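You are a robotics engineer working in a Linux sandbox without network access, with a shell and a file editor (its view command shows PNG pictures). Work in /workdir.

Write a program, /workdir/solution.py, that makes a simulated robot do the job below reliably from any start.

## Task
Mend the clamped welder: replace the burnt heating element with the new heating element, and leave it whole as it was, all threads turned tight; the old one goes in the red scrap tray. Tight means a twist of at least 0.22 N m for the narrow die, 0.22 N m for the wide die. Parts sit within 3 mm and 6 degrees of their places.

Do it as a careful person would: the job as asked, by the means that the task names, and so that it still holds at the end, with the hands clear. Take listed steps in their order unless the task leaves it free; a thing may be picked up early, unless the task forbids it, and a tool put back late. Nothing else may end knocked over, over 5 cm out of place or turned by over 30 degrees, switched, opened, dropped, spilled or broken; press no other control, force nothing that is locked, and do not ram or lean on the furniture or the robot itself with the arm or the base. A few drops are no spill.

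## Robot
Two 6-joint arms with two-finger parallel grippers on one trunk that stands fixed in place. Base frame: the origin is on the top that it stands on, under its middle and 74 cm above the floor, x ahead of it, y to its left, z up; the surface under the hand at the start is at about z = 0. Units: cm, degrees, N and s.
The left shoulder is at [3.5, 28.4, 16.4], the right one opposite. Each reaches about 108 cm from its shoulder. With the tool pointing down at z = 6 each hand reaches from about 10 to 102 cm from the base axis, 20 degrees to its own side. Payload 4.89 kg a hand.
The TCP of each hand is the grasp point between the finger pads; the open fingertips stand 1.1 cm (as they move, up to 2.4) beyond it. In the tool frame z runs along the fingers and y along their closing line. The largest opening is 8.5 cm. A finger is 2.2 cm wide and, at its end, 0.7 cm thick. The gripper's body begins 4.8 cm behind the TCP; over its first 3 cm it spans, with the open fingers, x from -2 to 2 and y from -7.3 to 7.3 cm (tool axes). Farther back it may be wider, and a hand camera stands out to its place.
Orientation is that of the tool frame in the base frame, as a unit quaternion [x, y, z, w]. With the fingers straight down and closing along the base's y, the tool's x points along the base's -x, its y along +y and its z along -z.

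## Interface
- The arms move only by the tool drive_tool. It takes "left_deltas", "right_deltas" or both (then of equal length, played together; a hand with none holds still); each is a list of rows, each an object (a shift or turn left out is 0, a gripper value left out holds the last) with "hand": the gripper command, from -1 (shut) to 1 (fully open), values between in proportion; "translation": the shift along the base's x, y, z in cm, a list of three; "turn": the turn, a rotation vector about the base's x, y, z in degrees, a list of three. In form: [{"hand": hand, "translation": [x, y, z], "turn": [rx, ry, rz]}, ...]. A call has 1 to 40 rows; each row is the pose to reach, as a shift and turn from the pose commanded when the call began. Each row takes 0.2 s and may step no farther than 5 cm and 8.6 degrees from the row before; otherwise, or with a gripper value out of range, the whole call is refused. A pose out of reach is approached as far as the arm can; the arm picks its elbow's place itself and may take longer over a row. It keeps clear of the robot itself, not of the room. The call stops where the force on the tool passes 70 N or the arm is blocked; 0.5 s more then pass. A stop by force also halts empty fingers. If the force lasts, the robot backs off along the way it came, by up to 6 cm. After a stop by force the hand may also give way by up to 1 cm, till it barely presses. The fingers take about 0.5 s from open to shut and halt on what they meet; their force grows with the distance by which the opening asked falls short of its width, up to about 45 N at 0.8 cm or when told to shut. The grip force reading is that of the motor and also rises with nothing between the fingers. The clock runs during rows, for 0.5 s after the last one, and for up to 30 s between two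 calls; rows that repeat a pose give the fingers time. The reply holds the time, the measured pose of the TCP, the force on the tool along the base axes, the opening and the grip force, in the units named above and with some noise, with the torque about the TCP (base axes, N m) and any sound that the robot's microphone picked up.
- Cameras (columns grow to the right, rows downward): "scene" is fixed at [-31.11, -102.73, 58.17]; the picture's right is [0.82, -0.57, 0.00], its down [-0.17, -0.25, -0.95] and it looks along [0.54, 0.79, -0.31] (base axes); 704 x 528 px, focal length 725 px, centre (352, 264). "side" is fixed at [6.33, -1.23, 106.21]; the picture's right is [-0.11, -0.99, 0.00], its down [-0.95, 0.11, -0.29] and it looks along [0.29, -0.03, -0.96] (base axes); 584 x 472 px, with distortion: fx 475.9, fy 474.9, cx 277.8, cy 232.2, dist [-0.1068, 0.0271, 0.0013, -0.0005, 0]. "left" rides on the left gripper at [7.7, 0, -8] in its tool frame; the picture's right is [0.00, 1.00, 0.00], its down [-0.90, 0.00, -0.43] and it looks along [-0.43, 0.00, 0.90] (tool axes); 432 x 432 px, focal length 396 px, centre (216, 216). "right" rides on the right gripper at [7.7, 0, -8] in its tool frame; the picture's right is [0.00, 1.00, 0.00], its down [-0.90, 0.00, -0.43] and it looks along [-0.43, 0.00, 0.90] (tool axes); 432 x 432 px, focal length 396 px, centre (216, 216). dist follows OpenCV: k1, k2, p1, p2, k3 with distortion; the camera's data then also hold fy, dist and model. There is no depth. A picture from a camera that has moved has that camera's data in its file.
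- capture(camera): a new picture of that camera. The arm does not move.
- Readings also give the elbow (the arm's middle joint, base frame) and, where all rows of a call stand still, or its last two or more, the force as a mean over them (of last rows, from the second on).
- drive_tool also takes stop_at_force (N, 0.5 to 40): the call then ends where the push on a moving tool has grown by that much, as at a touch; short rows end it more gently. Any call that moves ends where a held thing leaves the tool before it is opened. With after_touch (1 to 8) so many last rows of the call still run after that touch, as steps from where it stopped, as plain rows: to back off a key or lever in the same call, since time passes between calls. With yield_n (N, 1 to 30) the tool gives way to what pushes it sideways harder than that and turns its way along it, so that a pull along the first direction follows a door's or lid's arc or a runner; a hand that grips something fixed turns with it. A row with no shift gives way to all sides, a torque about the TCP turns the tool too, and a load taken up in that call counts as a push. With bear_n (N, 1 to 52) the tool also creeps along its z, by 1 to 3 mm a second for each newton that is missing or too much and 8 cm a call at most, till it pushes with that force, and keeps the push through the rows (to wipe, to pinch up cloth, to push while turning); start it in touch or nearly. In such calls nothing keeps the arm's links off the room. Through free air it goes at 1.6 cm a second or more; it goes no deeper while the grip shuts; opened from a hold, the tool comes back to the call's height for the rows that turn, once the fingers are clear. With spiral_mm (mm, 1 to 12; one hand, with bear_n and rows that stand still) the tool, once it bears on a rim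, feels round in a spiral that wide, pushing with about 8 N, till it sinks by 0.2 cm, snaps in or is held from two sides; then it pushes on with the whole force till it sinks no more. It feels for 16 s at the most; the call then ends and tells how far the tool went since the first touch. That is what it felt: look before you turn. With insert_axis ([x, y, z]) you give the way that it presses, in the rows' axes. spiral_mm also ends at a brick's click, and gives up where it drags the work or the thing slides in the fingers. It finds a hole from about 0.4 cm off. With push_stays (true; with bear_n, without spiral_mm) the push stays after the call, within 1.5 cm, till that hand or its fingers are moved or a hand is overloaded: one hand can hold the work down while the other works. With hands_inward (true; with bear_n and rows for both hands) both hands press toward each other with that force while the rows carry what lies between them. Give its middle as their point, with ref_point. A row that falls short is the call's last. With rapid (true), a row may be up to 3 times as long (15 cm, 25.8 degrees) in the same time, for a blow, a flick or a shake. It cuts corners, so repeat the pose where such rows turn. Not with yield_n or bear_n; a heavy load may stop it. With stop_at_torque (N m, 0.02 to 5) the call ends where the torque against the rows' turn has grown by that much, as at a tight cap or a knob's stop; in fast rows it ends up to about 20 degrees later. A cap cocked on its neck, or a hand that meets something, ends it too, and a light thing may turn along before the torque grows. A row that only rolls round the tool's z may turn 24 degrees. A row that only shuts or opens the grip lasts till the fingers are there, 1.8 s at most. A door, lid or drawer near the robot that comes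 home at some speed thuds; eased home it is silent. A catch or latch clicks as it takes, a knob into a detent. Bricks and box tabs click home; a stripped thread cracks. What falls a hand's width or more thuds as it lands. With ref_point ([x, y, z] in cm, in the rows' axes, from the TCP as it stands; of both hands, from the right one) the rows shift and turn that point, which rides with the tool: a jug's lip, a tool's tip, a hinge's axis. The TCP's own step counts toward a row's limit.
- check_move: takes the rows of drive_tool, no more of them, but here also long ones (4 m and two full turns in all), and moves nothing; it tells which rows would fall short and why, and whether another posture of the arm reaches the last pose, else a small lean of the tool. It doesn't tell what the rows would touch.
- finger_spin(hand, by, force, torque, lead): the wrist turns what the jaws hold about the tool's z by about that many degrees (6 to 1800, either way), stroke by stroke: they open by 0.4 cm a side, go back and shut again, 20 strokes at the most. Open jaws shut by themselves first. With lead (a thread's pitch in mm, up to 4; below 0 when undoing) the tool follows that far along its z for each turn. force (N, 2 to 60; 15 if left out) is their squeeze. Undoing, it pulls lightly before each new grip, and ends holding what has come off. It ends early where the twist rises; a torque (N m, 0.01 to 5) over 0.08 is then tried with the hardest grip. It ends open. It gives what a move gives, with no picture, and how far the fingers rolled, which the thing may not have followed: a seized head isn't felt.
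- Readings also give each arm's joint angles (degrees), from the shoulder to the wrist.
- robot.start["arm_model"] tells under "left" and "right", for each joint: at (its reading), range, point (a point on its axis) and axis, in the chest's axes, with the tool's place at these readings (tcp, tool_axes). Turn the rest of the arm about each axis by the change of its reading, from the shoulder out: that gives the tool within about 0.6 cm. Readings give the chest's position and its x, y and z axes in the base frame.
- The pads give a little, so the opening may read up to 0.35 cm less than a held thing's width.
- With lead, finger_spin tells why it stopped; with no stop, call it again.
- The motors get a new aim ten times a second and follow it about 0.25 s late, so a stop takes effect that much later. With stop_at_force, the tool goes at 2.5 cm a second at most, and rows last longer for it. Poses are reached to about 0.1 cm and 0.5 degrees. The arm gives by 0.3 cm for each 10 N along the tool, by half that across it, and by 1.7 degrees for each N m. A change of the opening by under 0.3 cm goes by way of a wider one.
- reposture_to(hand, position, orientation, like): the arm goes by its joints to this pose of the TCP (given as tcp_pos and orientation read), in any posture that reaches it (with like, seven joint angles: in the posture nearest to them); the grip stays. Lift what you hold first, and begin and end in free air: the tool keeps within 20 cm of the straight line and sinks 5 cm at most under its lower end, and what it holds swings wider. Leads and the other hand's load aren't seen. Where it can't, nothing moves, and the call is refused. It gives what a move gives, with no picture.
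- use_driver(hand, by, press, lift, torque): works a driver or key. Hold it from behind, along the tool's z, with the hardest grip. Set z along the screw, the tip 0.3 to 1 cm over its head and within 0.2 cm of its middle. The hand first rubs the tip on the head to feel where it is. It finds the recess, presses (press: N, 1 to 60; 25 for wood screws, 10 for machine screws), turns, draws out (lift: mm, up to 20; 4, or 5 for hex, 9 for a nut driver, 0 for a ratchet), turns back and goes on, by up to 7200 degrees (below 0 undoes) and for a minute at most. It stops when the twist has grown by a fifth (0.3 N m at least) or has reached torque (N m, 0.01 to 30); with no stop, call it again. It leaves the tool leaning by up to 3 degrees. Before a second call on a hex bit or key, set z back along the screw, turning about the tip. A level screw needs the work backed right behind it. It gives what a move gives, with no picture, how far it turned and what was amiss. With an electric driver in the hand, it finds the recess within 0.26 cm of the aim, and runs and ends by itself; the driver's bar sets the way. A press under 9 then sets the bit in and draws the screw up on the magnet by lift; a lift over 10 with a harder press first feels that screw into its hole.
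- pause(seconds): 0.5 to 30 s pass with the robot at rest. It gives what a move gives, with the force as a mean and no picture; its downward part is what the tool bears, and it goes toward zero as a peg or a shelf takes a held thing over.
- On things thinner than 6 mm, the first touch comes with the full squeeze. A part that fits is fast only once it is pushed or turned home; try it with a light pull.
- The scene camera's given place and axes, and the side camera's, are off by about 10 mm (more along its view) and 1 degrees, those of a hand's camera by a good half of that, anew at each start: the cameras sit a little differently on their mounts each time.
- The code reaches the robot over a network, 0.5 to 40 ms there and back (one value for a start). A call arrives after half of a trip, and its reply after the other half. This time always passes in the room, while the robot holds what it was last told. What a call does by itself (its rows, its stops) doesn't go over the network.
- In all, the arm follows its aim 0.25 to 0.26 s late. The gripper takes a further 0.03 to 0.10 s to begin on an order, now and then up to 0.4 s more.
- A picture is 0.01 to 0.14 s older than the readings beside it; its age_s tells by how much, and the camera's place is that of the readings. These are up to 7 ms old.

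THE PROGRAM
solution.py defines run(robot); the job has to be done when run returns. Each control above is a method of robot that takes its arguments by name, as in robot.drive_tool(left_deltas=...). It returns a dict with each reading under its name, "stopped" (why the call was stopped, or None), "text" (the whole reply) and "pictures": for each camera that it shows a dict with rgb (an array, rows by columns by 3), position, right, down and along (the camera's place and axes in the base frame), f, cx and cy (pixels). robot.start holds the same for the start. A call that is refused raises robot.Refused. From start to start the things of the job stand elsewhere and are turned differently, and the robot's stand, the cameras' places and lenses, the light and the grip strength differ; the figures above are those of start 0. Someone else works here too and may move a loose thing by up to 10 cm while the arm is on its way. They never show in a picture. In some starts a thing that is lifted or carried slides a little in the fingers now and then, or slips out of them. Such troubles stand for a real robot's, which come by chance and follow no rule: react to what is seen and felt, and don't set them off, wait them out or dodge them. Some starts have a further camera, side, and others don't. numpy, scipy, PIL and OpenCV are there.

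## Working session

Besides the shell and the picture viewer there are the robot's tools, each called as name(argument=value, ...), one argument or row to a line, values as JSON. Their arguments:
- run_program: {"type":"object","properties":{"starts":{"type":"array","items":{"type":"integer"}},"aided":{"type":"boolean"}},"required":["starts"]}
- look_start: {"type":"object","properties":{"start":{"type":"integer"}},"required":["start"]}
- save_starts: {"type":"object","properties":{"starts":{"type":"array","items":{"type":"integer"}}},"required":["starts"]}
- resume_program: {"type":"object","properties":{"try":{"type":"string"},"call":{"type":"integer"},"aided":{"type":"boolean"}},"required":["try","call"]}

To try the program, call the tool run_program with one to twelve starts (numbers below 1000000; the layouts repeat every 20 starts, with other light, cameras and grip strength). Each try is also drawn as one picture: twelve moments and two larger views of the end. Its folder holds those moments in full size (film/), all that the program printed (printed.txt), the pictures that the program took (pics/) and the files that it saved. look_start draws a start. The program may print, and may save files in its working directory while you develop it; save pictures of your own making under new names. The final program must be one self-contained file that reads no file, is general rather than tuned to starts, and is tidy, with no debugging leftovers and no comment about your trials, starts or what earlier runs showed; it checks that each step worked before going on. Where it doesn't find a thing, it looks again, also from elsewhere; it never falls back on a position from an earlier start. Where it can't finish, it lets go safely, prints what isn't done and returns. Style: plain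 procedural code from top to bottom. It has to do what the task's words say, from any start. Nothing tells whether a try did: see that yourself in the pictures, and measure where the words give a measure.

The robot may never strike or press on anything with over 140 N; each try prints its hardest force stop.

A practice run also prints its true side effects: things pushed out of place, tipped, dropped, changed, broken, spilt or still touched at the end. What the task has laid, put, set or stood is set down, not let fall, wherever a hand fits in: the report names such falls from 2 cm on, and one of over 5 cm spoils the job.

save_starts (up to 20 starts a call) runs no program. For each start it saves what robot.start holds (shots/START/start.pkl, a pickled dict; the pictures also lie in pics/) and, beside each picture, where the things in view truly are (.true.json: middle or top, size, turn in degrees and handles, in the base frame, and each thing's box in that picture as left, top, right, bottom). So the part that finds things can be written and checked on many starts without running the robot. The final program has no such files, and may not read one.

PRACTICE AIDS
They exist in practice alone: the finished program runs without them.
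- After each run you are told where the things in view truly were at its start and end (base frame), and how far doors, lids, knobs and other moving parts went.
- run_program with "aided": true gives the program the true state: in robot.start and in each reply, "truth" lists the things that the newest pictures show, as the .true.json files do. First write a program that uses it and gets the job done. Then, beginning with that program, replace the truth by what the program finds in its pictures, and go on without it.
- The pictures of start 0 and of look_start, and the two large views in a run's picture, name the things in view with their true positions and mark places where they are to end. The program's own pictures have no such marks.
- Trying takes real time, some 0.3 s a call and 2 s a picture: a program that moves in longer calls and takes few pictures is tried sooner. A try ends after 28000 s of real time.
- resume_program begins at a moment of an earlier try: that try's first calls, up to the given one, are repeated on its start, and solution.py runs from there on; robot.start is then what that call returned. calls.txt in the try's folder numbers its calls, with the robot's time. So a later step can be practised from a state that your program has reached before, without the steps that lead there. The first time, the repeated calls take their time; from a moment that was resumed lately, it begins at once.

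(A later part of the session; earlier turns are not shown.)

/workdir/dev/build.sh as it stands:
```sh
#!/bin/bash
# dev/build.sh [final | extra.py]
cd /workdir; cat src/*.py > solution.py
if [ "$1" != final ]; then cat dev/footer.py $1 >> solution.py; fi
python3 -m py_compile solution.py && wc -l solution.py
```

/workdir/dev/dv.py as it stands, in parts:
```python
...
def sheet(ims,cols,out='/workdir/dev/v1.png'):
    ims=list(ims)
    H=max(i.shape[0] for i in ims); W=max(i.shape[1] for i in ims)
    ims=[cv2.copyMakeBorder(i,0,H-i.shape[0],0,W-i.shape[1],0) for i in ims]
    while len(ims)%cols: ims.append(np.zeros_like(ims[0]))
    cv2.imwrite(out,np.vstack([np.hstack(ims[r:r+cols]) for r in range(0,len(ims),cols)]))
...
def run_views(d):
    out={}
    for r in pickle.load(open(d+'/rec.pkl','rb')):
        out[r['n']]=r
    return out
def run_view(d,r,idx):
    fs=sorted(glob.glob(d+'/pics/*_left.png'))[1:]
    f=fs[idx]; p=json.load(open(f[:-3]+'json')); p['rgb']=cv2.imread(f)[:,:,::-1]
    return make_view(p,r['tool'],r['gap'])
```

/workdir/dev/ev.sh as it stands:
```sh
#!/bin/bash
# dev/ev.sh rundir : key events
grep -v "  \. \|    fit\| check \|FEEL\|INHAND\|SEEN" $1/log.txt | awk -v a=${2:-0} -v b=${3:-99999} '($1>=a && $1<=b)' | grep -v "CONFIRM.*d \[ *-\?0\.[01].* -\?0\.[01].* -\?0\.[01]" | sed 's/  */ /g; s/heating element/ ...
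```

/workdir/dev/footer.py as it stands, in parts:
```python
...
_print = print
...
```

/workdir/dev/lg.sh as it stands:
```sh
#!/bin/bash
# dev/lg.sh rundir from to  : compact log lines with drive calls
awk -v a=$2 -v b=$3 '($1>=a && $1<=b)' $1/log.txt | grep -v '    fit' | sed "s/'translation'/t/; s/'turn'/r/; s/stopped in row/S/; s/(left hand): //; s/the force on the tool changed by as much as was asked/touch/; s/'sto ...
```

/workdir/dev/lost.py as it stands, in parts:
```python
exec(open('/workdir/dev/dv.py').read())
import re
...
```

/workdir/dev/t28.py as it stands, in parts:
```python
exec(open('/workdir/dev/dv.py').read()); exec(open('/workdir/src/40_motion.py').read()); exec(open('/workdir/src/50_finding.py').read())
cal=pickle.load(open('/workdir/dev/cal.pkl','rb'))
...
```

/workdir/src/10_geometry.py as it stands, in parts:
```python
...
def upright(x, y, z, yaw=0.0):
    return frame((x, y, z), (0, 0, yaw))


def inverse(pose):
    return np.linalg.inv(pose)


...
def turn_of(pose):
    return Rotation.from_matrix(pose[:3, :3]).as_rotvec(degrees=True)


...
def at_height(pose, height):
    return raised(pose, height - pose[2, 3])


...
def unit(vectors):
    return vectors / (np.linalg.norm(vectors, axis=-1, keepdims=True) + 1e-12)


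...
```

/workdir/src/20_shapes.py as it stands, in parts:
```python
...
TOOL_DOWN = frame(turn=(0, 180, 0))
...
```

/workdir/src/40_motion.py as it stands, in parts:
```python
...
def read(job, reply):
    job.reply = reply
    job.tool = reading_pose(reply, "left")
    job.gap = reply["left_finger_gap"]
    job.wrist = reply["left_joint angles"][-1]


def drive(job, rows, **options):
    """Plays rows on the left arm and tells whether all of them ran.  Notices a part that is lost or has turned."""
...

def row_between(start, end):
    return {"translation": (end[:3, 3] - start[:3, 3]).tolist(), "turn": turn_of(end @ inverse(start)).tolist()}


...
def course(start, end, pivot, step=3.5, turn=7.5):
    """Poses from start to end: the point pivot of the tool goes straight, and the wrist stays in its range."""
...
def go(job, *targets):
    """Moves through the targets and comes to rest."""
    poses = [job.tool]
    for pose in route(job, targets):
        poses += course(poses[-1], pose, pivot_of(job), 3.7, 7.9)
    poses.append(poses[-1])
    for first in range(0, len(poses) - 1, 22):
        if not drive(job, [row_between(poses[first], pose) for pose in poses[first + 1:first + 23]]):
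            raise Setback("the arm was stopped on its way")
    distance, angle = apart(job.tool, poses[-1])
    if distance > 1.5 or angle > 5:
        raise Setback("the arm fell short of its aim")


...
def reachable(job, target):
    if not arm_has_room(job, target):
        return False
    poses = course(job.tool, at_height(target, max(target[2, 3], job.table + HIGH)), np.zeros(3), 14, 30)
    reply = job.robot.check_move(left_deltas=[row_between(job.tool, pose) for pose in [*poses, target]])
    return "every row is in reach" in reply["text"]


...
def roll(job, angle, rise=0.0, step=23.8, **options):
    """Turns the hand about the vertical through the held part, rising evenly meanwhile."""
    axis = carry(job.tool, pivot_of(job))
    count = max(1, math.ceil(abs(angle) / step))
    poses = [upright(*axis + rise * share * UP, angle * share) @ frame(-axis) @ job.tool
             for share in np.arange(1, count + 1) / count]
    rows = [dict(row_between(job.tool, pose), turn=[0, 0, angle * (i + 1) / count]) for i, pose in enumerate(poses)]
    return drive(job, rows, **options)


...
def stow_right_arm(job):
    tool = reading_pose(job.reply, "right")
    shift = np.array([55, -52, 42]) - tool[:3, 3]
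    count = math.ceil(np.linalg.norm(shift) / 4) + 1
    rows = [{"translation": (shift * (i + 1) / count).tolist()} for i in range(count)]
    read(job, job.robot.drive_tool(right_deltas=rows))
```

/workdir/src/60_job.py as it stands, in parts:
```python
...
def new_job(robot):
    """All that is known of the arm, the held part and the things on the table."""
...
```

```bash
cd /workdir; python3 - <<'E'
def sub(path, old, new, count=1):
    s=open(path).read(); assert s.count(old)>=1, (path, old); open(path,'w').write(s.replace(old,new,count))
p='src/40_motion.py'
sub(p,'''def row_between(start, end):
    return {"translation": (end[:3, 3] - start[:3, 3]).tolist(), "turn": turn_of(end @ inverse(start)).tolist()}
''','''def rows_through(start, poses):
    """The rows that lead from start through the poses; their turns may go past half a turn."""
    rows, last = [], np.zeros(3)
    for pose in poses:
        turn = turn_of(pose @ inverse(start))
        last = min(turn, turn - 360 * unit(turn), key=lambda option: math.dist(option, last))
        rows.append({"translation": (pose[:3, 3] - start[:3, 3]).tolist(), "turn": last.tolist()})
    return rows
''')
sub(p,"[row_between(poses[first], pose) for pose in poses[first + 1:first + 23]]","rows_through(poses[first], poses[first + 1:first + 23])")
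sub(p,"[row_between(job.tool, pose) for pose in [*poses, target]]","rows_through(job.tool, [*poses, target])")
sub(p,'''    rows = [dict(row_between(job.tool, pose), turn=[0, 0, angle * (i + 1) / count]) for i, pose in enumerate(poses)]
    return drive(job, rows, **options)''','''    return drive(job, rows_through(job.tool, poses), **options)''')
E
grep -n row_between src/*; dev/build.sh
```

```text
1560 solution.py
```

run_program(
  starts=[87,94],
  aided=true,
)

```text
start 87: the program ran to its end; ended at 385 s after 550 calls; force stops 1, the hardest at 70 N; side effects: none; picture: runs/024_start87/film.png
truly, at the start (base frame, cm): new heating element middle [39.3, 25.8, 1.8], turned -179.0 degrees; upper half plate middle [28.2, -3.0, 4.8], turned -90.0 degrees; terminal guard middle [28.2, -14.1, 4.4], turned -90.0 degrees; narrow die middle [28.2, 1.0, 6.9], turned -90.0 degrees; wide die middle [28.2, -7.0, 7.2], turned -90.0 degrees; red scrap tray top [18.7, 21.5, 0.4], turned -90.0 degrees; leaflet middle [46.9, -4.8, 13.3], turned -91.0 degrees
truly, at the end (base frame, cm): new heating element middle [39.3, 25.8, 1.8], turned -179.0 degrees; upper half plate middle [28.2, -3.0, 4.8], turned -90.0 degrees; terminal guard middle [28.2, -14.1, 4.4], turned -90.0 degrees; narrow die middle [27.1, 50.3, 1.5], turned -18.0 degrees; wide die middle [28.2, -7.0, 7.2], turned -90.0 degrees; red scrap tray top [18.7, 21.5, 0.4], turned -90.0 degrees; red scrap tray middle [18.7, 21.5, 1.1], turned -90.0 degrees
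setback: the arm fell short of its aim
setback: the narrow die isn't where it was
setback: the arm was stopped on its way
setback: the arm was stopped on its way
setback: the arm was stopped on its way
setback: the arm was stopped on its way
setback: the arm was stopped on its way
setback: the arm was stopped on its way
setback: the arm was stopped on its way
setback: the arm was stopped on its way
Stopped: too many setbacks with the narrow die. Not done: take off the narrow die; take off the wide die; take off the terminal guard; take off the upper half plate; take off the porcelain bridge; put the burnt heating element in the tray; fit the new heating element; fit the porcelain bridge; fit the upper half plate; fit the terminal guard; screw on the wide die; screw on the narrow die.
t=385

start 94: the program ran to its end; ended at 944 s after 569 calls; force stops 0; side effects: none; picture: runs/024_start94/film.png
truly, at the start (base frame, cm): new heating element middle [42.1, 13.8, 2.0], turned -103.0 degrees; upper half plate middle [38.2, -3.0, 4.8], turned -90.0 degrees; terminal guard middle [38.2, -14.1, 4.4], turned -90.0 degrees; narrow die middle [38.2, 1.0, 6.9], turned -90.0 degrees; wide die middle [38.2, -7.0, 7.2], turned -90.0 degrees; red scrap tray top [28.7, 21.5, 0.4], turned -90.0 degrees; leaflet middle [59.9, 2.9, 13.3], turned -95.0 degrees
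truly, at the end (base frame, cm): new heating element middle [38.2, -5.3, 4.7], turned -90.0 degrees; upper half plate middle [38.2, -3.1, 4.8], turned -90.0 degrees; terminal guard middle [38.2, -14.1, 4.4], turned -90.0 degrees; narrow die middle [38.2, 1.0, 6.8], turned 27.0 degrees; wide die middle [38.2, -7.0, 7.2], turned 29.0 degrees; burnt heating element middle [28.7, 21.5, 1.3], turned -90.0 degrees; red scrap tray top [28.7, 21.5, 0.4], turned -90.0 degrees; leaflet middle [59.9, 2.9, 13.3], turned -95.0 degrees; red scrap tray middle [28.7, 21.5, 1.1], turned -90.0 degrees
setback: the new heating element doesn't go into its seat
The welder is mended.
t=944
```

```bash
cd /workdir; dev/ev.sh runs/024_start87 | head -40; grep -n "falls short\|fell short" runs/024_start87/log.txt | head -3
```

```text
 35 55.3 WELDER [28.15 -3.03 0.01] y-90.0 t0.0 [ 0.41 -0.1 -0.79] [-0.5 0.56 0.06] T [28.2, -3.0, 4.8] y-90.0 t0 z[4.2, 5.4]
 37 55.3 SPOT upper half plate [16.15 -3.02 0.02] y-90.0 t0.0 tool [16.15 -3.02 2.19] y-90.0 t0.0
 42 55.3 SPOT terminal guard [41.17 33.46 0.01] y-90.0 t0.0 tool [41.17 33.46 3.39] y-90.0 t0.0
 44 55.3 SPOT porcelain bridge [ 16.15 -15.02 0.02] y-90.0 t0.0 tool [ 16.15 -15.42 2.39] y-90.0 t0.0
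 51 55.3 SPOT wide die [33.18 40.97 0.01] y-90.0 t0.0 tool [33.18 40.97 3.1 ] y-90.0 t0.0
 56 55.3 SPOT narrow die [41.68 40.46 0.01] y-90.0 t0.0 tool [41.68 40.46 3.1 ] y-90.0 t0.0
 108 160.2 SPOT narrow die [41.68 40.46 0.01] y-90.0 t0.0 tool [41.68 40.46 3.1 ] y-90.0 t0.0
 112 173.3 PRINT setback: the arm fell short of its aim
 114 173.3 SPOT narrow die [16.15 -1.02 0.02] y-90.0 t0.0 tool [16.15 -1.02 3.11] y-90.0 t0.0
 138 204.3 RECOG narrow die [125, 129, 134, 138] [28.11 40.36 0.06] y-163.9 t0.2 0.72 164
 138 204.3 LOCATE narrow die [28.11 40.36 0.06] y56.6 t0.2 T [28.1, 40.4, 1.5] y-21.0 t0 z[0.0, 2.9]
 232 204.3 GRIP narrow die False w 3.5 skew 0.0 up [0. 0. 1.] tool [28.21 40.32 2.88] y156.6 t4.8
 235 231.2 confirm RAISED the narrow die isn't where it was
 235 231.2 PRINT setback: the narrow die isn't where it was
 254 260.4 RECOG narrow die [241, 245, 250, 254] [27.05 50.23 0.08] y-99.0 t0.4 0.77 168
 254 260.4 LOCATE narrow die [27.05 50.23 0.08] y56.6 t0.4 T [27.1, 50.3, 1.5] y-18.0 t0 z[0.0, 2.9]
 340 260.4 GRIP narrow die False w 3.5 skew 0.0 up [0. 0. 1.] tool [27.07 50.32 2.91] y76.6 t4.6
 341 282.8 PRINT setback: the arm was stopped on its way
 344 285.1 locate RAISED the arm was stopped on its way
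 344 285.1 PRINT setback: the arm was stopped on its way
 347 286.8 locate RAISED the arm was stopped on its way
 347 286.8 PRINT setback: the arm was stopped on its way
 365 309.9 RECOG narrow die [352, 356, 361, 365] [27.06 50.24 0.07] y37.8 t0.5 0.76 164
 365 309.9 LOCATE narrow die [27.06 50.24 0.07] y56.6 t0.5 T [27.1, 50.3, 1.5] y-18.0 t0 z[0.0, 2.9]
 448 309.9 GRIP narrow die False w 3.5 skew 0.0 up [0. 0. 1.] tool [27.16 50.29 2.89] y36.6 t4.7
 449 327.8 PRINT setback: the arm was stopped on its way
 467 349.7 RECOG narrow die [454, 458, 463, 467] [27.06 50.23 0.08] y53.5 t0.5 0.77 166
 467 349.7 LOCATE narrow die [27.06 50.23 0.08] y56.6 t0.5 T [27.1, 50.3, 1.5] y-18.0 t0 z[0.0, 2.9]
 536 349.7 GRIP narrow die False w 3.5 skew 0.0 up [0. 0. 1.] tool [27.15 50.28 2.91] y-143.4 t4.6
 538 373.6 PRINT setback: the arm was stopped on its way
 542 379.8 locate RAISED the arm was stopped on its way
 542 379.8 PRINT setback: the arm was stopped on its way
 545 381.6 locate RAISED the arm was stopped on its way
 545 381.6 PRINT setback: the arm was stopped on its way
 548 383.4 locate RAISED the arm was stopped on its way
 548 383.4 PRINT setback: the arm was stopped on its way
 549 384.2 move_part RAISED too many setbacks with the narrow die
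 549 384.2 PRINT Stopped: too many setbacks with the narrow die. Not done: take off the narrow die; take off the wide die; take off the terminal guard; take off the upper half plate; take of
172: 112  173.3 PRINT setback: the arm fell short of its aim
```

```bash
cd /workdir; dev/ev.sh runs/024_start94 | sed -n '7,60p'
```

```text
 47 75.9 CONFIRM narrow die [38.14 1.04 5.39] y-90.0 t0.2 d [ 0. -0.01 -0.03] T [38.2, 1.0, 6.9] y-90.0 t0 z[5.4, 8.3]
 94 157.8 SPOT narrow die [17.15 1.06 0.02] y-90.0 t0.0 tool [17.15 1.06 3.11] y-90.0 t0.0
 104 176.2 CONFIRM narrow die [17.24 1.12 0.03] y-90.0 t0.1 d [-0.07 0.09 0. ] T [17.3, 1.1, 1.5] y-171.0 t0 z[0.0, 2.9]
 104 176.2 DONE narrow die park
 106 179.2 CONFIRM wide die [38.15 -6.93 5.47] y-90.0 t0.4 d [-0.02 0. 0.05] T [38.2, -7.0, 7.2] y-90.0 t0 z[5.4, 8.9]
 153 262.4 SPOT wide die [16.65 -6.94 0.02] y-90.0 t0.0 tool [16.65 -6.94 3.12] y-90.0 t0.0
 163 280.9 DONE wide die park
 174 295.4 SPOT terminal guard [ 26.14 -16.45 0.02] y-90.0 t0.0 tool [ 26.14 -16.45 3.4 ] y-90.0 t0.0
 183 308.3 DONE terminal guard park
 194 321.8 SPOT upper half plate [26.15 -2.95 0.02] y-90.0 t0.0 tool [26.15 -2.95 2.2 ] y-90.0 t0.0
 203 333.6 DONE upper half plate park
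 214 346.8 SPOT porcelain bridge [ 26.14 -22.45 0.02] y-90.0 t0.0 tool [ 26.14 -22.85 2.4 ] y-90.0 t0.0
 223 358.8 CONFIRM porcelain bridge [ 26.09 -22.44 0.02] y-89.8 t0.1 d [-0.01 -0.05 -0. ] T [26.1, -22.5, 0.6] y-90.0 t0 z[0.0, 1.2]
 223 358.8 DONE porcelain bridge park
 241 383.1 RECOG scrap tray [227, 231, 236, 241] [28.64 21.53 -0.12] y-90.0 t0.5 0.78 559
 241 383.1 LOCATE scrap tray [28.64 21.53 -0.12] y-90.0 t0.5 T [28.7, 21.5, 1.1] y-90.0 t0 z[0.0, 2.2]
 263 422.1 DONE burnt  scrap
 280 442.6 RECOG new  [267, 271, 275, 280] [41.77 13.82 1.27] y-103.1 t20.3 0.70 459
 280 442.6 LOCATE new  [41.77 13.82 1.27] y-103.1 t20.3 T [42.1, 13.8, 2.0] y-103.0 t20 z[-0.3, 4.4]
 281 442.6 GRIP new  True w 4.78 skew 0.0 up [0. 0. 1.] tool [40.92 6.32 4.06] y-103.1 t20.3
 284 476.4 CONFIRM new  [41.8 13.82 1.24] y-103.0 t19.7 d [-0. 0.04 -0.02] T [42.1, 13.8, 2.0] y-103.0 t20 z[-0.3, 4.4]
 351 578.0 PRINT setback: the new  doesn't go into its seat
 372 600.5 RECOG new  [359, 363, 367, 372] [38.6 -3.08 4.3 ] y-93.7 t0.8 0.68 408
 372 600.5 LOCATE new  [38.6 -3.08 4.3 ] y-93.7 t0.8 T [38.7, -3.1, 5.1] y-94.0 t0 z[4.1, 6.1]
 373 600.5 GRIP new  True w 4.78 skew 0.0 up [0. 0. 1.] tool [ 38.14 -10.73 6.76] y-93.7 t0.8
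 392 653.6 DONE new  fit_part
 393 653.6 GRIP porcelain bridge True w 4.4 skew 0.0 up [0. 0. 1.] tool [ 26.09 -22.84 2.4 ] y-89.8 t0.1
 417 684.5 DONE porcelain bridge fit_part
 418 684.5 GRIP upper half plate True w 5.6 skew 0.0 up [0. 0. 1.] tool [26.14 -2.82 2.25] y-90.3 t0.1
 420 687.0 CONFIRM upper half plate [26.14 -2.84 0.08] y-90.3 t0.2 d [0.01 0. 0.01] T [26.2, -2.9, 0.6] y-90.0 t0 z[0.0, 1.2]
 435 708.8 DONE upper half plate fit_part
 436 708.8 GRIP terminal guard True w 5.58 skew 0.0 up [0. 0. 1.] tool [ 26.18 -16.57 3.36] y-89.9 t0.3
 438 711.7 CONFIRM terminal guard [ 26.16 -16.56 -0.01] y-89.9 t0.2 d [-0. -0.01 0. ] T [26.2, -16.6, 1.8] y-90.0 t0 z[0.0, 3.7]
 453 735.4 CONFIRM terminal guard [ 38.14 -14.07 2.59] y-90.3 t0.1 d [ 0.02 0. -0.09] T [38.2, -14.1, 4.4] y-90.0 t0 z[2.6, 6.3]
 453 735.4 DONE terminal guard fit_part
 454 735.4 GRIP wide die True w 5.0 skew 0.0 up [0. 0. 1.] tool [16.7 -6.93 3.14] y-90.0 t0.1
 456 738.7 CONFIRM wide die [16.7 -6.95 0.06] y-90.0 t0.1 d [ 0.02 -0. 0.02] T [16.8, -7.0, 1.8] y-166.0 t0 z[0.0, 3.5]
 509 837.9 PRINT wide die: tight at 0.40 N m
 512 840.9 DONE wide die screw_on
 513 840.9 GRIP narrow die True w 3.5 skew 0.0 up [0. 0. 1.] tool [17.23 1.12 3.12] y-90.0 t0.1
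 565 939.5 PRINT narrow die: tight at 0.55 N m
 568 942.6 DONE narrow die screw_on
 569 944.1 PRINT The welder is mended.
```

```bash
cd /workdir; dev/lg.sh runs/024_start87 106 116 260 | grep -v check; echo; grep " check " runs/024_start87/log.txt | awk '($1>138 && $1<=232)' | cut -c20-150 | sed 's/[0-9.]\+/N/g' | sort | uniq -c; dev/lg.sh runs/024_start87 233 234 260;  dev/lg.sh runs/024_start87 341 344 300; echo; dev/lg.sh runs/024_start94 281 304 200 | grep -v check
```

```text
 108  160.2 SPOT narrow die [41.68 40.46  0.01] y-90.0 t0.0 tool [41.68 40.46  3.1 ] y-90.0 t0.0
 109  165.8   . 22 {t: [0.07, 35.98, -4.86], r: [-0.0, 0.0, 71.12]} [28.32, 36.91, 6.05] F [-0.2, 1.4, -0.3] T [-0.02, 0.03, 0.01] g 3.4 33.7 j 167.2 
 110  170.8   . 22 {t: [0.01, 3.6, 0.0], r: [0.01, 0.0, -140.24]} [28.26, 40.54, 5.99] F [0.5, 0.0, -0.4] T [-0.06, 0.01, 0.02] g 3.4 33.6 j 23.9 
 111  171.5   . 22 {t: [5.07, 0.0, 0.0], r: [-0.0, -0.0, -139.98]} [28.27, 40.54, 6.0] F [0.1, -0.1, -1.5] T [0.0, -0.01, -0.02] g 3.4 33.9 j 23.9 
 112  173.3   . 6 {t: [8.45, 0.0, 0.0], r: [-0.0, 0.0, -0.0]} [36.81, 40.44, 6.02] F [-0.1, 0.1, -1.0] T [-0.01, 0.03, 0.04] g 3.4 34.0 j 34.2 
 112  173.3 PRINT setback: the arm fell short of its aim
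 114  173.3 SPOT narrow die [16.15 -1.02  0.02] y-90.0 t0.0 tool [16.15 -1.02  3.11] y-90.0 t0.0
 115  175.6   . 22 {t: [-16.65, -27.64, 0.26], r: [-0.0, 0.0, -61.55]} [28.25, 40.48, 6.07] F [0.8, -0.7, 0.4] T [-0.01, -0.01, -0.01] g 3.4 34.0 j 24.1 
 116  176.3   . 17 {t: [-4.0, -13.82, -0.18], r: [0.02, -0.12, -85.61]} [28.2, 40.39, 6.08] F [0.1, 0.1, -0.7] T [-0.02, -0.03, -0.03] g 3.4 34.0 j 23.7 

      5 eft hand would fall short: row N (row N: the arm would meet the robot's body; short by N cm and N degrees; no clear posture r
     88 eft hand would fall short: row N (row N: the arm would meet the robot's body; short by N cm and N degrees; no clear posture rea
      1 very row is in reach
 233  228.1   . 22 {t: [1.88, 2.31, 0.0], r: [8.38, -13.09, 152.37]} [28.15, 39.47, 25.51] F [0.6, 0.7, 0.8] T [0.02, 0.0, 0.02] g 8.53 0.1 j 79.2 
 234  231.2   . 13 {t: [0.6, 0.74, -16.61], r: [2.7, 2.55, 48.67]} [28.61, 40.14, 8.92] F [0.0, 0.7, 0.6] T [0.01, -0.01, -0.01] g 8.53 0.1 j 130.0 
 341  282.8   . 22 {t: [1.04, 13.39, 0.0], r: [43.02, -16.54, 111.03]} [26.69, 44.55, 25.61] F [-0.5, 0.6, -0.3] T [-0.01, -0.01, 0.01] g 8.53 0.1 j -12.0 S 13 the arm was blocked (forearm on something outside); the com
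 341  282.8 PRINT setback: the arm was stopped on its way
 342  284.0   . 3 {t: [0.38, 0.23, 3.98], r: [0.0, 0.0, 0.0]} [27.14, 44.7, 29.65] F [-1.5, -0.1, 0.2] T [0.0, 0.01, 0.03] g 8.53 0.1 j -11.5 
 343  284.0 check every row is in reach
 344  285.1   . 10 {t: [3.26, -9.7, -4.19], r: [-5.5, 18.16, -32.36]} [27.7, 42.84, 29.74] F [-0.5, 0.7, 0.0] T [0.0, -0.02, 0.02] g 8.53 0.0 j -10.4 S 3 the arm was blocked; the commanded pose is now the measured 
 344  285.1 locate RAISED the arm was stopped on its way
 344  285.1 PRINT setback: the arm was stopped on its way

 281  442.6 GRIP new heating element True w 4.78 skew 0.0 up [0. 0. 1.] tool [40.92  6.32  4.06] y-103.1 t20.3
 282  473.3   . 22 {t: [0.86, -0.57, 0.0], r: [-18.45, -9.01, -145.76]} [42.8, 6.28, 24.78] F [-1.0, 0.0, -0.2] T [-0.01, 0.01, -0.03] g 8.47 0.1 j -35.6 
 283  476.4   . 13 {t: [0.27, -0.18, -15.14], r: [-1.61, 4.77, -46.71]} [43.04, 5.95, 9.6] F [-0.4, -0.2, 0.9] T [0.03, 0.01, 0.02] g 8.47 0.0 j -79.2 
 284  476.4 CONFIRM new heating element [41.8  13.82  1.24] y-103.0 t19.7 d [-0.    0.04 -0.02] T [42.1, 13.8, 2.0] y-103.0 t20 z[-0.3, 4.4]
 285  480.3   . 1 {'hand': 0.42} [43.03, 5.95, 9.61] F [0.1, 0.9, -0.3] T [-0.02, -0.03, 0.0] g 6.07 0.0 j -79.2 
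 286  481.2   . 2 {t: [-0.75, 0.26, -1.83], r: [0.12, -0.46, 0.16]} [42.22, 6.34, 7.8] F [0.3, -0.5, 0.0] T [-0.02, 0.0, 0.02] g 6.07 0.0 j -79.2 
 287  483.8   . 10 {t: [-1.29, -0.02, -3.78]} {saf: 8} [40.93, 6.36, 3.99] F [0.5, 0.0, 0.3] T [0.02, 0.03, 0.0] g 6.07 0.0 j -78.6 
 288  484.7   . 2 {t: [0.0, -0.04, 0.03], r: [0.12, -0.46, 0.16]} [40.98, 6.28, 4.01] F [0.1, 0.3, -0.1] T [0.03, -0.01, 0.03] g 6.07 0.0 j -77.7 
 289  485.6   . 2 {t: [-0.03, 0.03, 0.0], r: [-0.0, 0.0, -0.29]} [40.98, 6.28, 4.01] F [0.1, 0.7, 0.4] T [0.0, 0.0, -0.01] g 6.07 0.0 j -78.1 
 290  487.0   . 1 {'hand': -1.0} [40.98, 6.28, 4.0] F [-0.5, -0.7, -0.2] T [0.04, -0.02, 0.02] g 4.81 40.9 j -78.1 
 291  490.1   . 13 {t: [1.66, -0.17, 4.73]} {saf: 35} [42.55, 6.19, 8.74] F [0.3, -1.2, -1.0] T [-0.06, 0.02, 0.0] g 4.81 40.6 j -78.7 
 291  490.1 FEEL new heating element False [43.42 13.71  5.93] y-103.0 t19.7 seat [-19.06   5.26   2.11]
 292  495.2   . 22 {t: [-4.41, -19.2, 2.96], r: [0.9, -19.72, 13.34]} [38.18, -13.0, 11.74] F [0.2, 0.1, -0.8] T [-0.05, 0.01, -0.03] g 4.81 40.5 j -42.6 
 293  496.1   . 2 {t: [0.0, 0.0, -0.14], r: [0.0, 0.0, 0.0]} [38.19, -12.99, 11.62] F [0.7, -0.2, -1.2] T [-0.03, -0.03, 0.0] g 4.81 40.8 j -42.7 
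 294  496.1 INHAND new heating element [ 0.83 -0.27 -0.32] [-0.28  2.12 -0.15] [37.97 -6.17  8.78] y-90.5 t2.2 T [38.3, -7.0, 14.6] y-91.0 t40 z[7.4, 21.7]
 295  497.7   . 2 {t: [0.23, 0.94, 0.39], r: [-2.21, -0.02, 0.43]} [38.39, -12.04, 12.0] F [0.0, -0.2, 0.5] T [-0.01, -0.03, 0.02] g 4.81 40.8 j -43.1 
 296  498.6   . 2 {t: [0.06, -0.02, -0.0], r: [-0.0, -0.0, -0.26]} [38.51, -12.11, 11.99] F [-0.8, 0.0, -0.5] T [-0.02, -0.03, -0.02] g 4.81 40.8 j -43.7 
 297  499.6   . 2 {t: [-0.07, 0.03, -0.0], r: [-0.0, -0.0, 0.0]} [38.36, -12.09, 11.95] F [-0.3, -0.4, 0.2] T [-0.03, 0.03, -0.02] g 4.81 40.5 j -43.7 
 298  500.5   . 2 {t: [0.04, 0.02, 0.0], r: [-0.0, -0.0, 0.0]} [38.37, -12.08, 11.94] F [0.0, 0.0, -1.0] T [-0.05, 0.01, 0.0] g 4.81 41.0 j -43.7 
 299  501.4   . 2 {t: [0.03, 0.01, 0.0], r: [-0.0, -0.0, 0.0]} [38.49, -12.02, 11.93] F [0.2, -0.3, -0.8] T [-0.01, -0.01, 0.0] g 4.81 40.3 j -43.7 
 300  502.3   . 2 {t: [-0.05, -0.03, 0.0], r: [-0.0, -0.0, 0.0]} [38.38, -12.08, 12.01] F [-0.3, 0.1, -0.7] T [-0.08, 0.0, 0.02] g 4.81 40.9 j -43.7 
 301  506.3   . 16 {t: [0.0, 0.0, -4.53]} {saf: 8} [38.42, -12.12, 7.85] F [-0.3, -0.6, 0.7] T [-0.03, 0.04, 0.04] g 4.81 40.6 j -43.7 S 16 touch; the 
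 301  506.3 FEEL new heating element True [38.16 -5.4   4.79] y-90.1 t0.4 seat [0.05 0.01 0.97]
 302  507.6   . 4 {t: [-0.0, 0.07, 4.16], r: [-0.34, -0.11, 0.11]} [38.41, -12.11, 12.1] F [0.6, -1.4, -0.9] T [-0.02, 0.03, -0.03] g 4.81 41.3 j -43.7 
 303  507.6 INHAND new heating element [ 0.83 -0.39 -0.32] [-0.3   2.03  0.01] [38.03 -5.41  9.01] y-90.0 t0.1 T [38.5, -6.0, 14.8] y-90.0 t38 z[7.9, 21.7]
 304  509.3   . 2 {t: [0.11, 0.06, -0.1], r: [-0.01, -0.05, -0.04]} [38.56, -12.04, 11.95] F [0.6, 0.7, -1.5] T [-0.04, 0.0, -0.01] g 4.81 40.2 j -43.8 
```

View /workdir/runs/024_start87/film.png

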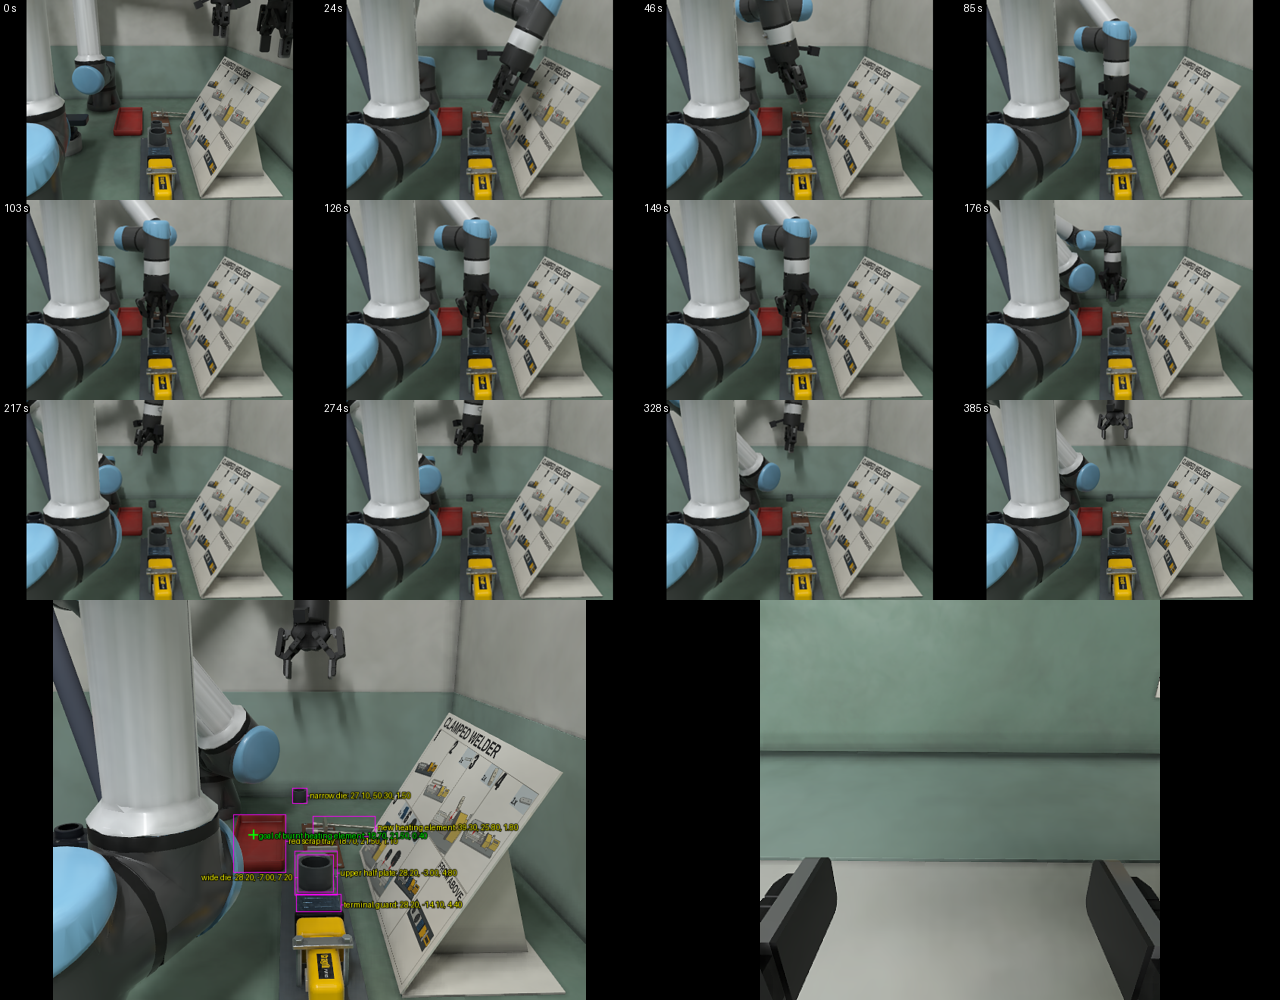

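```bash
cd /workdir; cat > dev/pv.py <<'E'
# dev/pv.py rundir n1 n2 ... : hand pictures by log number
exec(open('/workdir/dev/dv.py').read())
d='/workdir/'+sys.argv[1]; R=list(run_views(d)); fs=sorted(glob.glob(d+'/pics/*_left.png'))[1:]
ims=[]
for n in map(int,sys.argv[2:]):
    i=min(range(len(R)),key=lambda i:abs(R[i]-n)); im=cv2.imread(fs[i]); cv2.putText(im,str(R[i]),(4,16),0,0.55,(0,255,255),2); ims.append(im)
sheet(ims,min(3,len(ims)))
E
python3 dev/pv.py runs/024_start94 280 284 294; grep -A3 "^1[0-9][0-9] " runs/024_start87/calls.txt | head -0; sed -n '109,113p' runs/024_start87/calls.txt | cut -c1-300; grep "INHAND\|FEEL" runs/024_start94/log.txt | grep new | cut -c1-200 | sed 's/heating element//' | sed -n '4,30p'
```

```text
109 165.8 s drive_tool
110 170.8 s drive_tool
111 171.5 s drive_tool
112 173.3 s drive_tool
113 173.3 s check_move
 303  507.6 INHAND new  [ 0.83 -0.39 -0.32] [-0.3   2.03  0.01] [38.03 -5.41  9.01] y-90.0 t0.1 T [38.5, -6.0, 14.8] y-90.0 t38 z[7.9, 21.7]
 310  517.6 FEEL new  True [38.18 -5.4   4.75] y-90.0 t0.1 seat [0.06 0.03 0.93]
 312  519.1 INHAND new  [ 1.05 -0.46 -0.33] [-0.38  1.92  0.21] [38.04 -5.45  8.83] y-89.8 t0.2 T [38.5, -5.9, 14.7] y-90.0 t37 z[7.8, 21.5]
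 314  524.7 FEEL new  True [38.14 -5.31  4.75] y-90.0 t0.3 seat [-0.04 -0.    0.93]
 316  526.0 INHAND new  [ 1.07 -0.58 -0.33] [-0.49  1.89  0.46] [38.09 -5.4   8.9 ] y-89.7 t0.3 T [38.7, -5.8, 14.7] y-90.0 t37 z[7.8, 21.6]
 319  532.6 FEEL new  True [38.16 -5.46  4.83] y-90.2 t0.2 seat [0.11 0.02 1.01]
 321  534.0 INHAND new  [ 0.78 -0.62 -0.32] [-0.46  2.11  0.46] [38.11 -4.96  8.87] y-90.2 t0.5 T [38.7, -5.7, 14.7] y-91.0 t38 z[7.7, 21.6]
 326  542.0 FEEL new  True [38.19 -5.38  4.7 ] y-90.1 t0.5 seat [0.03 0.04 0.88]
 328  543.6 INHAND new  [ 1.72 -0.29 -2.18] [-0.55 -9.01  0.27] [38.38 -6.31  7.16] y-90.4 t10.9 T [38.7, -6.0, 14.8] y-91.0 t37 z[7.9, 21.7]
 331  550.0 FEEL new  False [38.05 -5.4   4.38] y-89.9 t0.3 seat [ 0.05 -0.1   0.56]
 332  551.8 FEEL new  True [38.07 -5.4   4.28] y-89.9 t0.3 seat [ 0.05 -0.08  0.46]
 334  553.3 INHAND new  [ 3.18 -0.06 -3.32] [ -0.54 -20.22  -0.18] [38.33 -6.37  7.41] y-90.4 t11.1 T [38.4, -6.2, 16.3] y-90.0 t48 z[8.2, 24.4]
 339  561.3 FEEL new  False [38.14 -5.15  4.59] y-89.8 t0.1 seat [-0.2  -0.01  0.77]
 340  563.6 FEEL new  True [38.17 -5.2   4.08] y-89.8 t0.1 seat [-0.15  0.02  0.26]
 342  564.9 INHAND new  [ 3.17 -0.12 -3.32] [ -0.44 -20.46  -0.54] [38.07 -5.56  8.81] y-90.3 t0.2 T [38.2, -7.2, 17.6] y-90.0 t60 z[8.5, 26.7]
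 350  575.8 FEEL new  False [38.25 -5.51  4.48] y-90.3 t0.3 seat [0.16 0.11 0.66]
 351  578.0 FEEL new  True [38.12 -5.51  4.1 ] y-90.3 t0.3 seat [ 0.17 -0.03  0.28]
 382  640.2 FEEL new  False [38.66 -3.14  8.81] y-94.2 t0.6 seat [-2.21  0.52  4.99]
 384  641.5 INHAND new  [ 0.17 -0.08 -0.06] [0.32 0.07 0.09] [38.03 -5.49  8.92] y-89.5 t0.3 T [38.1, -5.4, 9.9] y-89.0 t0 z[8.8, 11.0]
 387  647.9 FEEL new  False [38.2  -5.32  4.4 ] y-90.1 t0.2 seat [-0.03  0.05  0.58]
 388  650.7 FEEL new  True [38.19 -5.4   3.77] y-90.1 t0.2 seat [ 0.05  0.04 -0.06]
```

View /workdir/dev/v1.png

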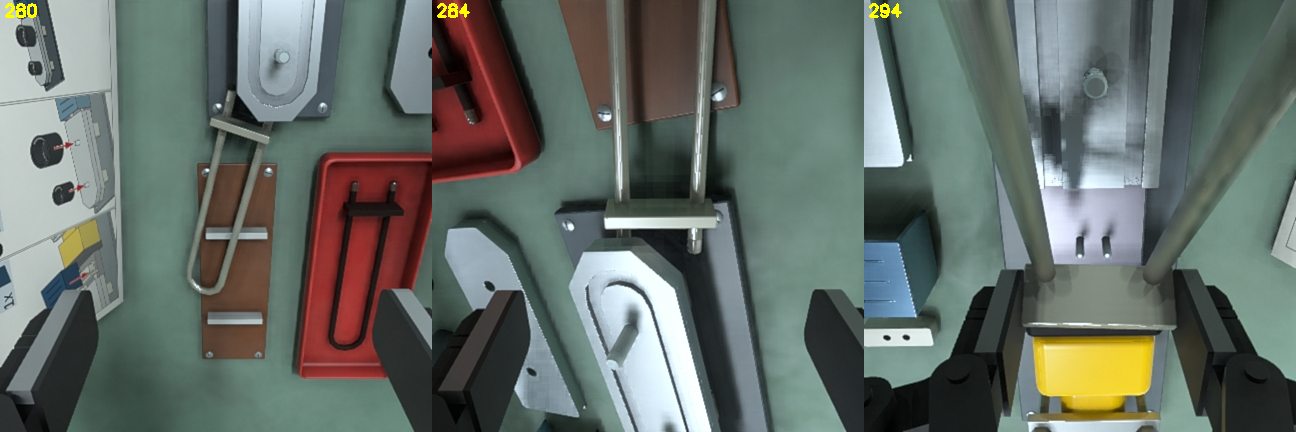

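```bash
cd /workdir; grep "    fit" runs/024_start94/log.txt | awk '($1>=284 && $1<=392)' | cut -c1-110; echo; for d in runs/024_start94 runs/021_start41 runs/020_start0; do grep -B2 INHAND $d/log.txt | awk '/fit/{s=s" "$NF} /INHAND/{print $4,$5,s; s=""}' | tr '\n' ';'; echo; done
```

```text
 284  476.4     fit 5 [284, 267, 271, 275, 280] [41.8  13.82  1.24] y-103.0 t19.7 0.69
 284  476.4     fit 1 [284] [41.88 13.86  1.32] y-103.3 t19.8 0.71
 294  496.1     fit 1 [294] [37.98 -5.69  9.04] y-90.1 t0.4 0.33
 294  496.1     fit 9 [294] [37.97 -6.17  8.78] y-90.5 t2.2 0.40
 303  507.6     fit 1 [303] [38.03 -5.41  9.01] y-90.0 t0.1 0.37
 303  507.6     fit 9 [303] [38.03 -5.48  8.73] y-90.0 t2.2 0.42
 312  519.1     fit 1 [312] [38.04 -5.45  8.83] y-89.8 t0.2 0.39
 312  519.1     fit 9 [312] [38.37 -6.33  6.94] y-90.4 t12.3 0.40
 316  526.0     fit 1 [316] [38.09 -5.4   8.9 ] y-89.7 t0.3 0.33
 316  526.0     fit 9 [316] [38.39 -6.25  6.99] y-90.4 t13.0 0.37
 321  534.0     fit 1 [321] [38.11 -4.96  8.87] y-90.2 t0.5 0.33
 321  534.0     fit 9 [321] [38.17 -5.46  8.33] y-90.1 t0.2 0.37
 328  543.6     fit 1 [328] [38.1  -5.43  8.98] y-90.1 t0.1 0.34
 328  543.6     fit 9 [328] [38.38 -6.31  7.16] y-90.4 t10.9 0.41
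 334  553.3     fit 1 [334] [38.08 -5.05  8.77] y-90.0 t0.1 0.28
 334  553.3     fit 9 [334] [38.33 -6.37  7.41] y-90.4 t11.1 0.35
 342  564.9     fit 1 [342] [38.07 -5.56  8.81] y-90.3 t0.2 0.33
 342  564.9     fit 9 [342] [38.22 -5.72  7.1 ] y-90.0 t16.8 0.38
 376  626.8     fit 5 [376, 359, 363, 367, 372] [38.61 -3.1   4.22] y-93.7 t0.5 0.66
 376  626.8     fit 1 [376] [38.64 -3.1   4.25] y-93.8 t0.4 0.70
 384  641.5     fit 1 [384] [38.03 -5.49  8.92] y-89.5 t0.3 0.67
 384  641.5     fit 9 [384] [38.06 -5.4   9.16] y-89.7 t1.7 0.71
 392  653.6     fit 5 [392] [38.17 -5.26  3.88] y-90.0 t0.2 0.72

narrow die  0.57 0.59;wide die  0.54 0.58;terminal guard  0.80 0.82;upper half  0.76 0.77;porcelain bridge  0.89 0.89;burnt heating  0.69 0.71;new heating  0.33 0.40;new heating  0.37 0.42;new heating  0.39 0.40;new heating  0.33 0.37;new heating  0.33 0.37;new heating  0.34 0.41;new heating  0.28 0.35;new heating  0.33 0.38;new heating  0.67 0.71;porcelain bridge  0.85 0.85;upper half  0.68 0.70;terminal guard  0.78 0.79;wide die  0.54 0.58;narrow die  0.58 0.59;
narrow die  0.64 0.65;wide die  0.67 0.69;terminal guard  0.83 0.85;upper half  0.73 0.73;porcelain bridge  0.78 0.79;burnt heating  0.69 0.71;new heating  0.69 0.71;porcelain bridge  0.90 0.91;upper half  0.73 0.74;terminal guard  0.81 0.82;wide die  0.63 0.66;narrow die  0.59 0.61;
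narrow die  0.65 0.66;wide die  0.69 0.69;terminal guard  0.33 0.67;upper half  0.78 0.78;porcelain bridge  0.90 0.91;burnt heating  0.56 0.58;new heating  0.58 0.66;porcelain bridge  0.86 0.86;upper half  0.78 0.79;terminal guard  0.61 0.62;wide die  0.65 0.65;narrow die  0.61 0.63;
```

```bash
cd /workdir; cat > dev/x4.py <<'E'

def _run(robot):
    job = new_job(robot); stow_right_arm(job)
    job.welder = upright(28.2, 7, 0, -90)
    go(job, upright(36, 10, 20, -90) @ TOOL_DOWN)
    out = open('map.txt', 'w')
    for y in range(48, -34, -4):
        line = '%4d ' % y
        for x in range(10, 40, 2):
            t = upright(x, y, 3, -90) @ TOOL_DOWN
            if math.dist((x, y), (6, 42)) < 14.5 or (x > 22 and -12 < y < 20): line += ' .'; continue
            poses = course(job.tool, at_height(t, 12.5), np.zeros(3), 14, 30)
            r = job.robot.check_move(left_deltas=rows_through(job.tool, [*poses, t]))['text']
            line += ' o' if 'every row' in r else ' a' if 'another posture' in r else ' X'
        _print(line, file=out)
    out.close()
E
dev/build.sh dev/x4.py
```

```text
1576 solution.py
```

run_program(
  starts=[87],
  aided=true,
)

```text
start 87: the program ran to its end; ended at 12 s after 235 calls; force stops 0; side effects: none; picture: runs/025_start87/film.png
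truly, at the start (base frame, cm): new heating element middle [39.3, 25.8, 1.8], turned -179.0 degrees; upper half plate middle [28.2, -3.0, 4.8], turned -90.0 degrees; terminal guard middle [28.2, -14.1, 4.4], turned -90.0 degrees; narrow die middle [28.2, 1.0, 6.9], turned -90.0 degrees; wide die middle [28.2, -7.0, 7.2], turned -90.0 degrees; red scrap tray top [18.7, 21.5, 0.4], turned -90.0 degrees; leaflet middle [46.9, -4.8, 13.3], turned -91.0 degrees
truly, at the end (base frame, cm): new heating element middle [39.3, 25.8, 1.8], turned -179.0 degrees; upper half plate middle [28.2, -3.0, 4.8], turned -90.0 degrees; terminal guard middle [28.2, -14.1, 4.4], turned -90.0 degrees; narrow die middle [28.2, 1.0, 6.9], turned -90.0 degrees; wide die middle [28.2, -7.0, 7.2], turned -90.0 degrees; red scrap tray top [18.7, 21.5, 0.4], turned -90.0 degrees; leaflet middle [46.9, -4.8, 13.3], turned -91.0 degrees; red scrap tray middle [18.7, 21.5, 1.1], turned -90.0 degrees
t=6
```

```bash
cd /workdir; echo "      10  14  18  22  26  30  34  38"; cat runs/025_start87/map.txt
```

```text
      10  14  18  22  26  30  34  38
  48  . . . . . X X X X X X o o o o
  44  . . . . . . X X X X X o o o o
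  40  . . . . . . X X X X X o o o o
  36  . . . . . X X X X X X o o o o
  32  . . . . X X X X X X o o o o o
  28  X X X X X a X X X o o o o o o
  24  X X a X X X X o o o o o o o o
  20  X X X X o o o o o o o o o o o
  16  o o o o o o o . . . . . . . .
  12  o o o o o o o . . . . . . . .
   8  o o o o o o o . . . . . . . .
   4  o o o o o o o . . . . . . . .
   0  X o o o o o o . . . . . . . .
  -4  a o o o o o o . . . . . . . .
  -8  o o o o o o o . . . . . . . .
 -12  o o o o o o o o o o o o o o o
 -16  a a a a o o o o o o o o o o o
 -20  X X X X X X o o o o o o o o o
 -24  X X X X X X X X a o o o o o o
 -28  X X X X X X X X X a o o o o o
 -32  X X X X X X X X X a o o o o o
```

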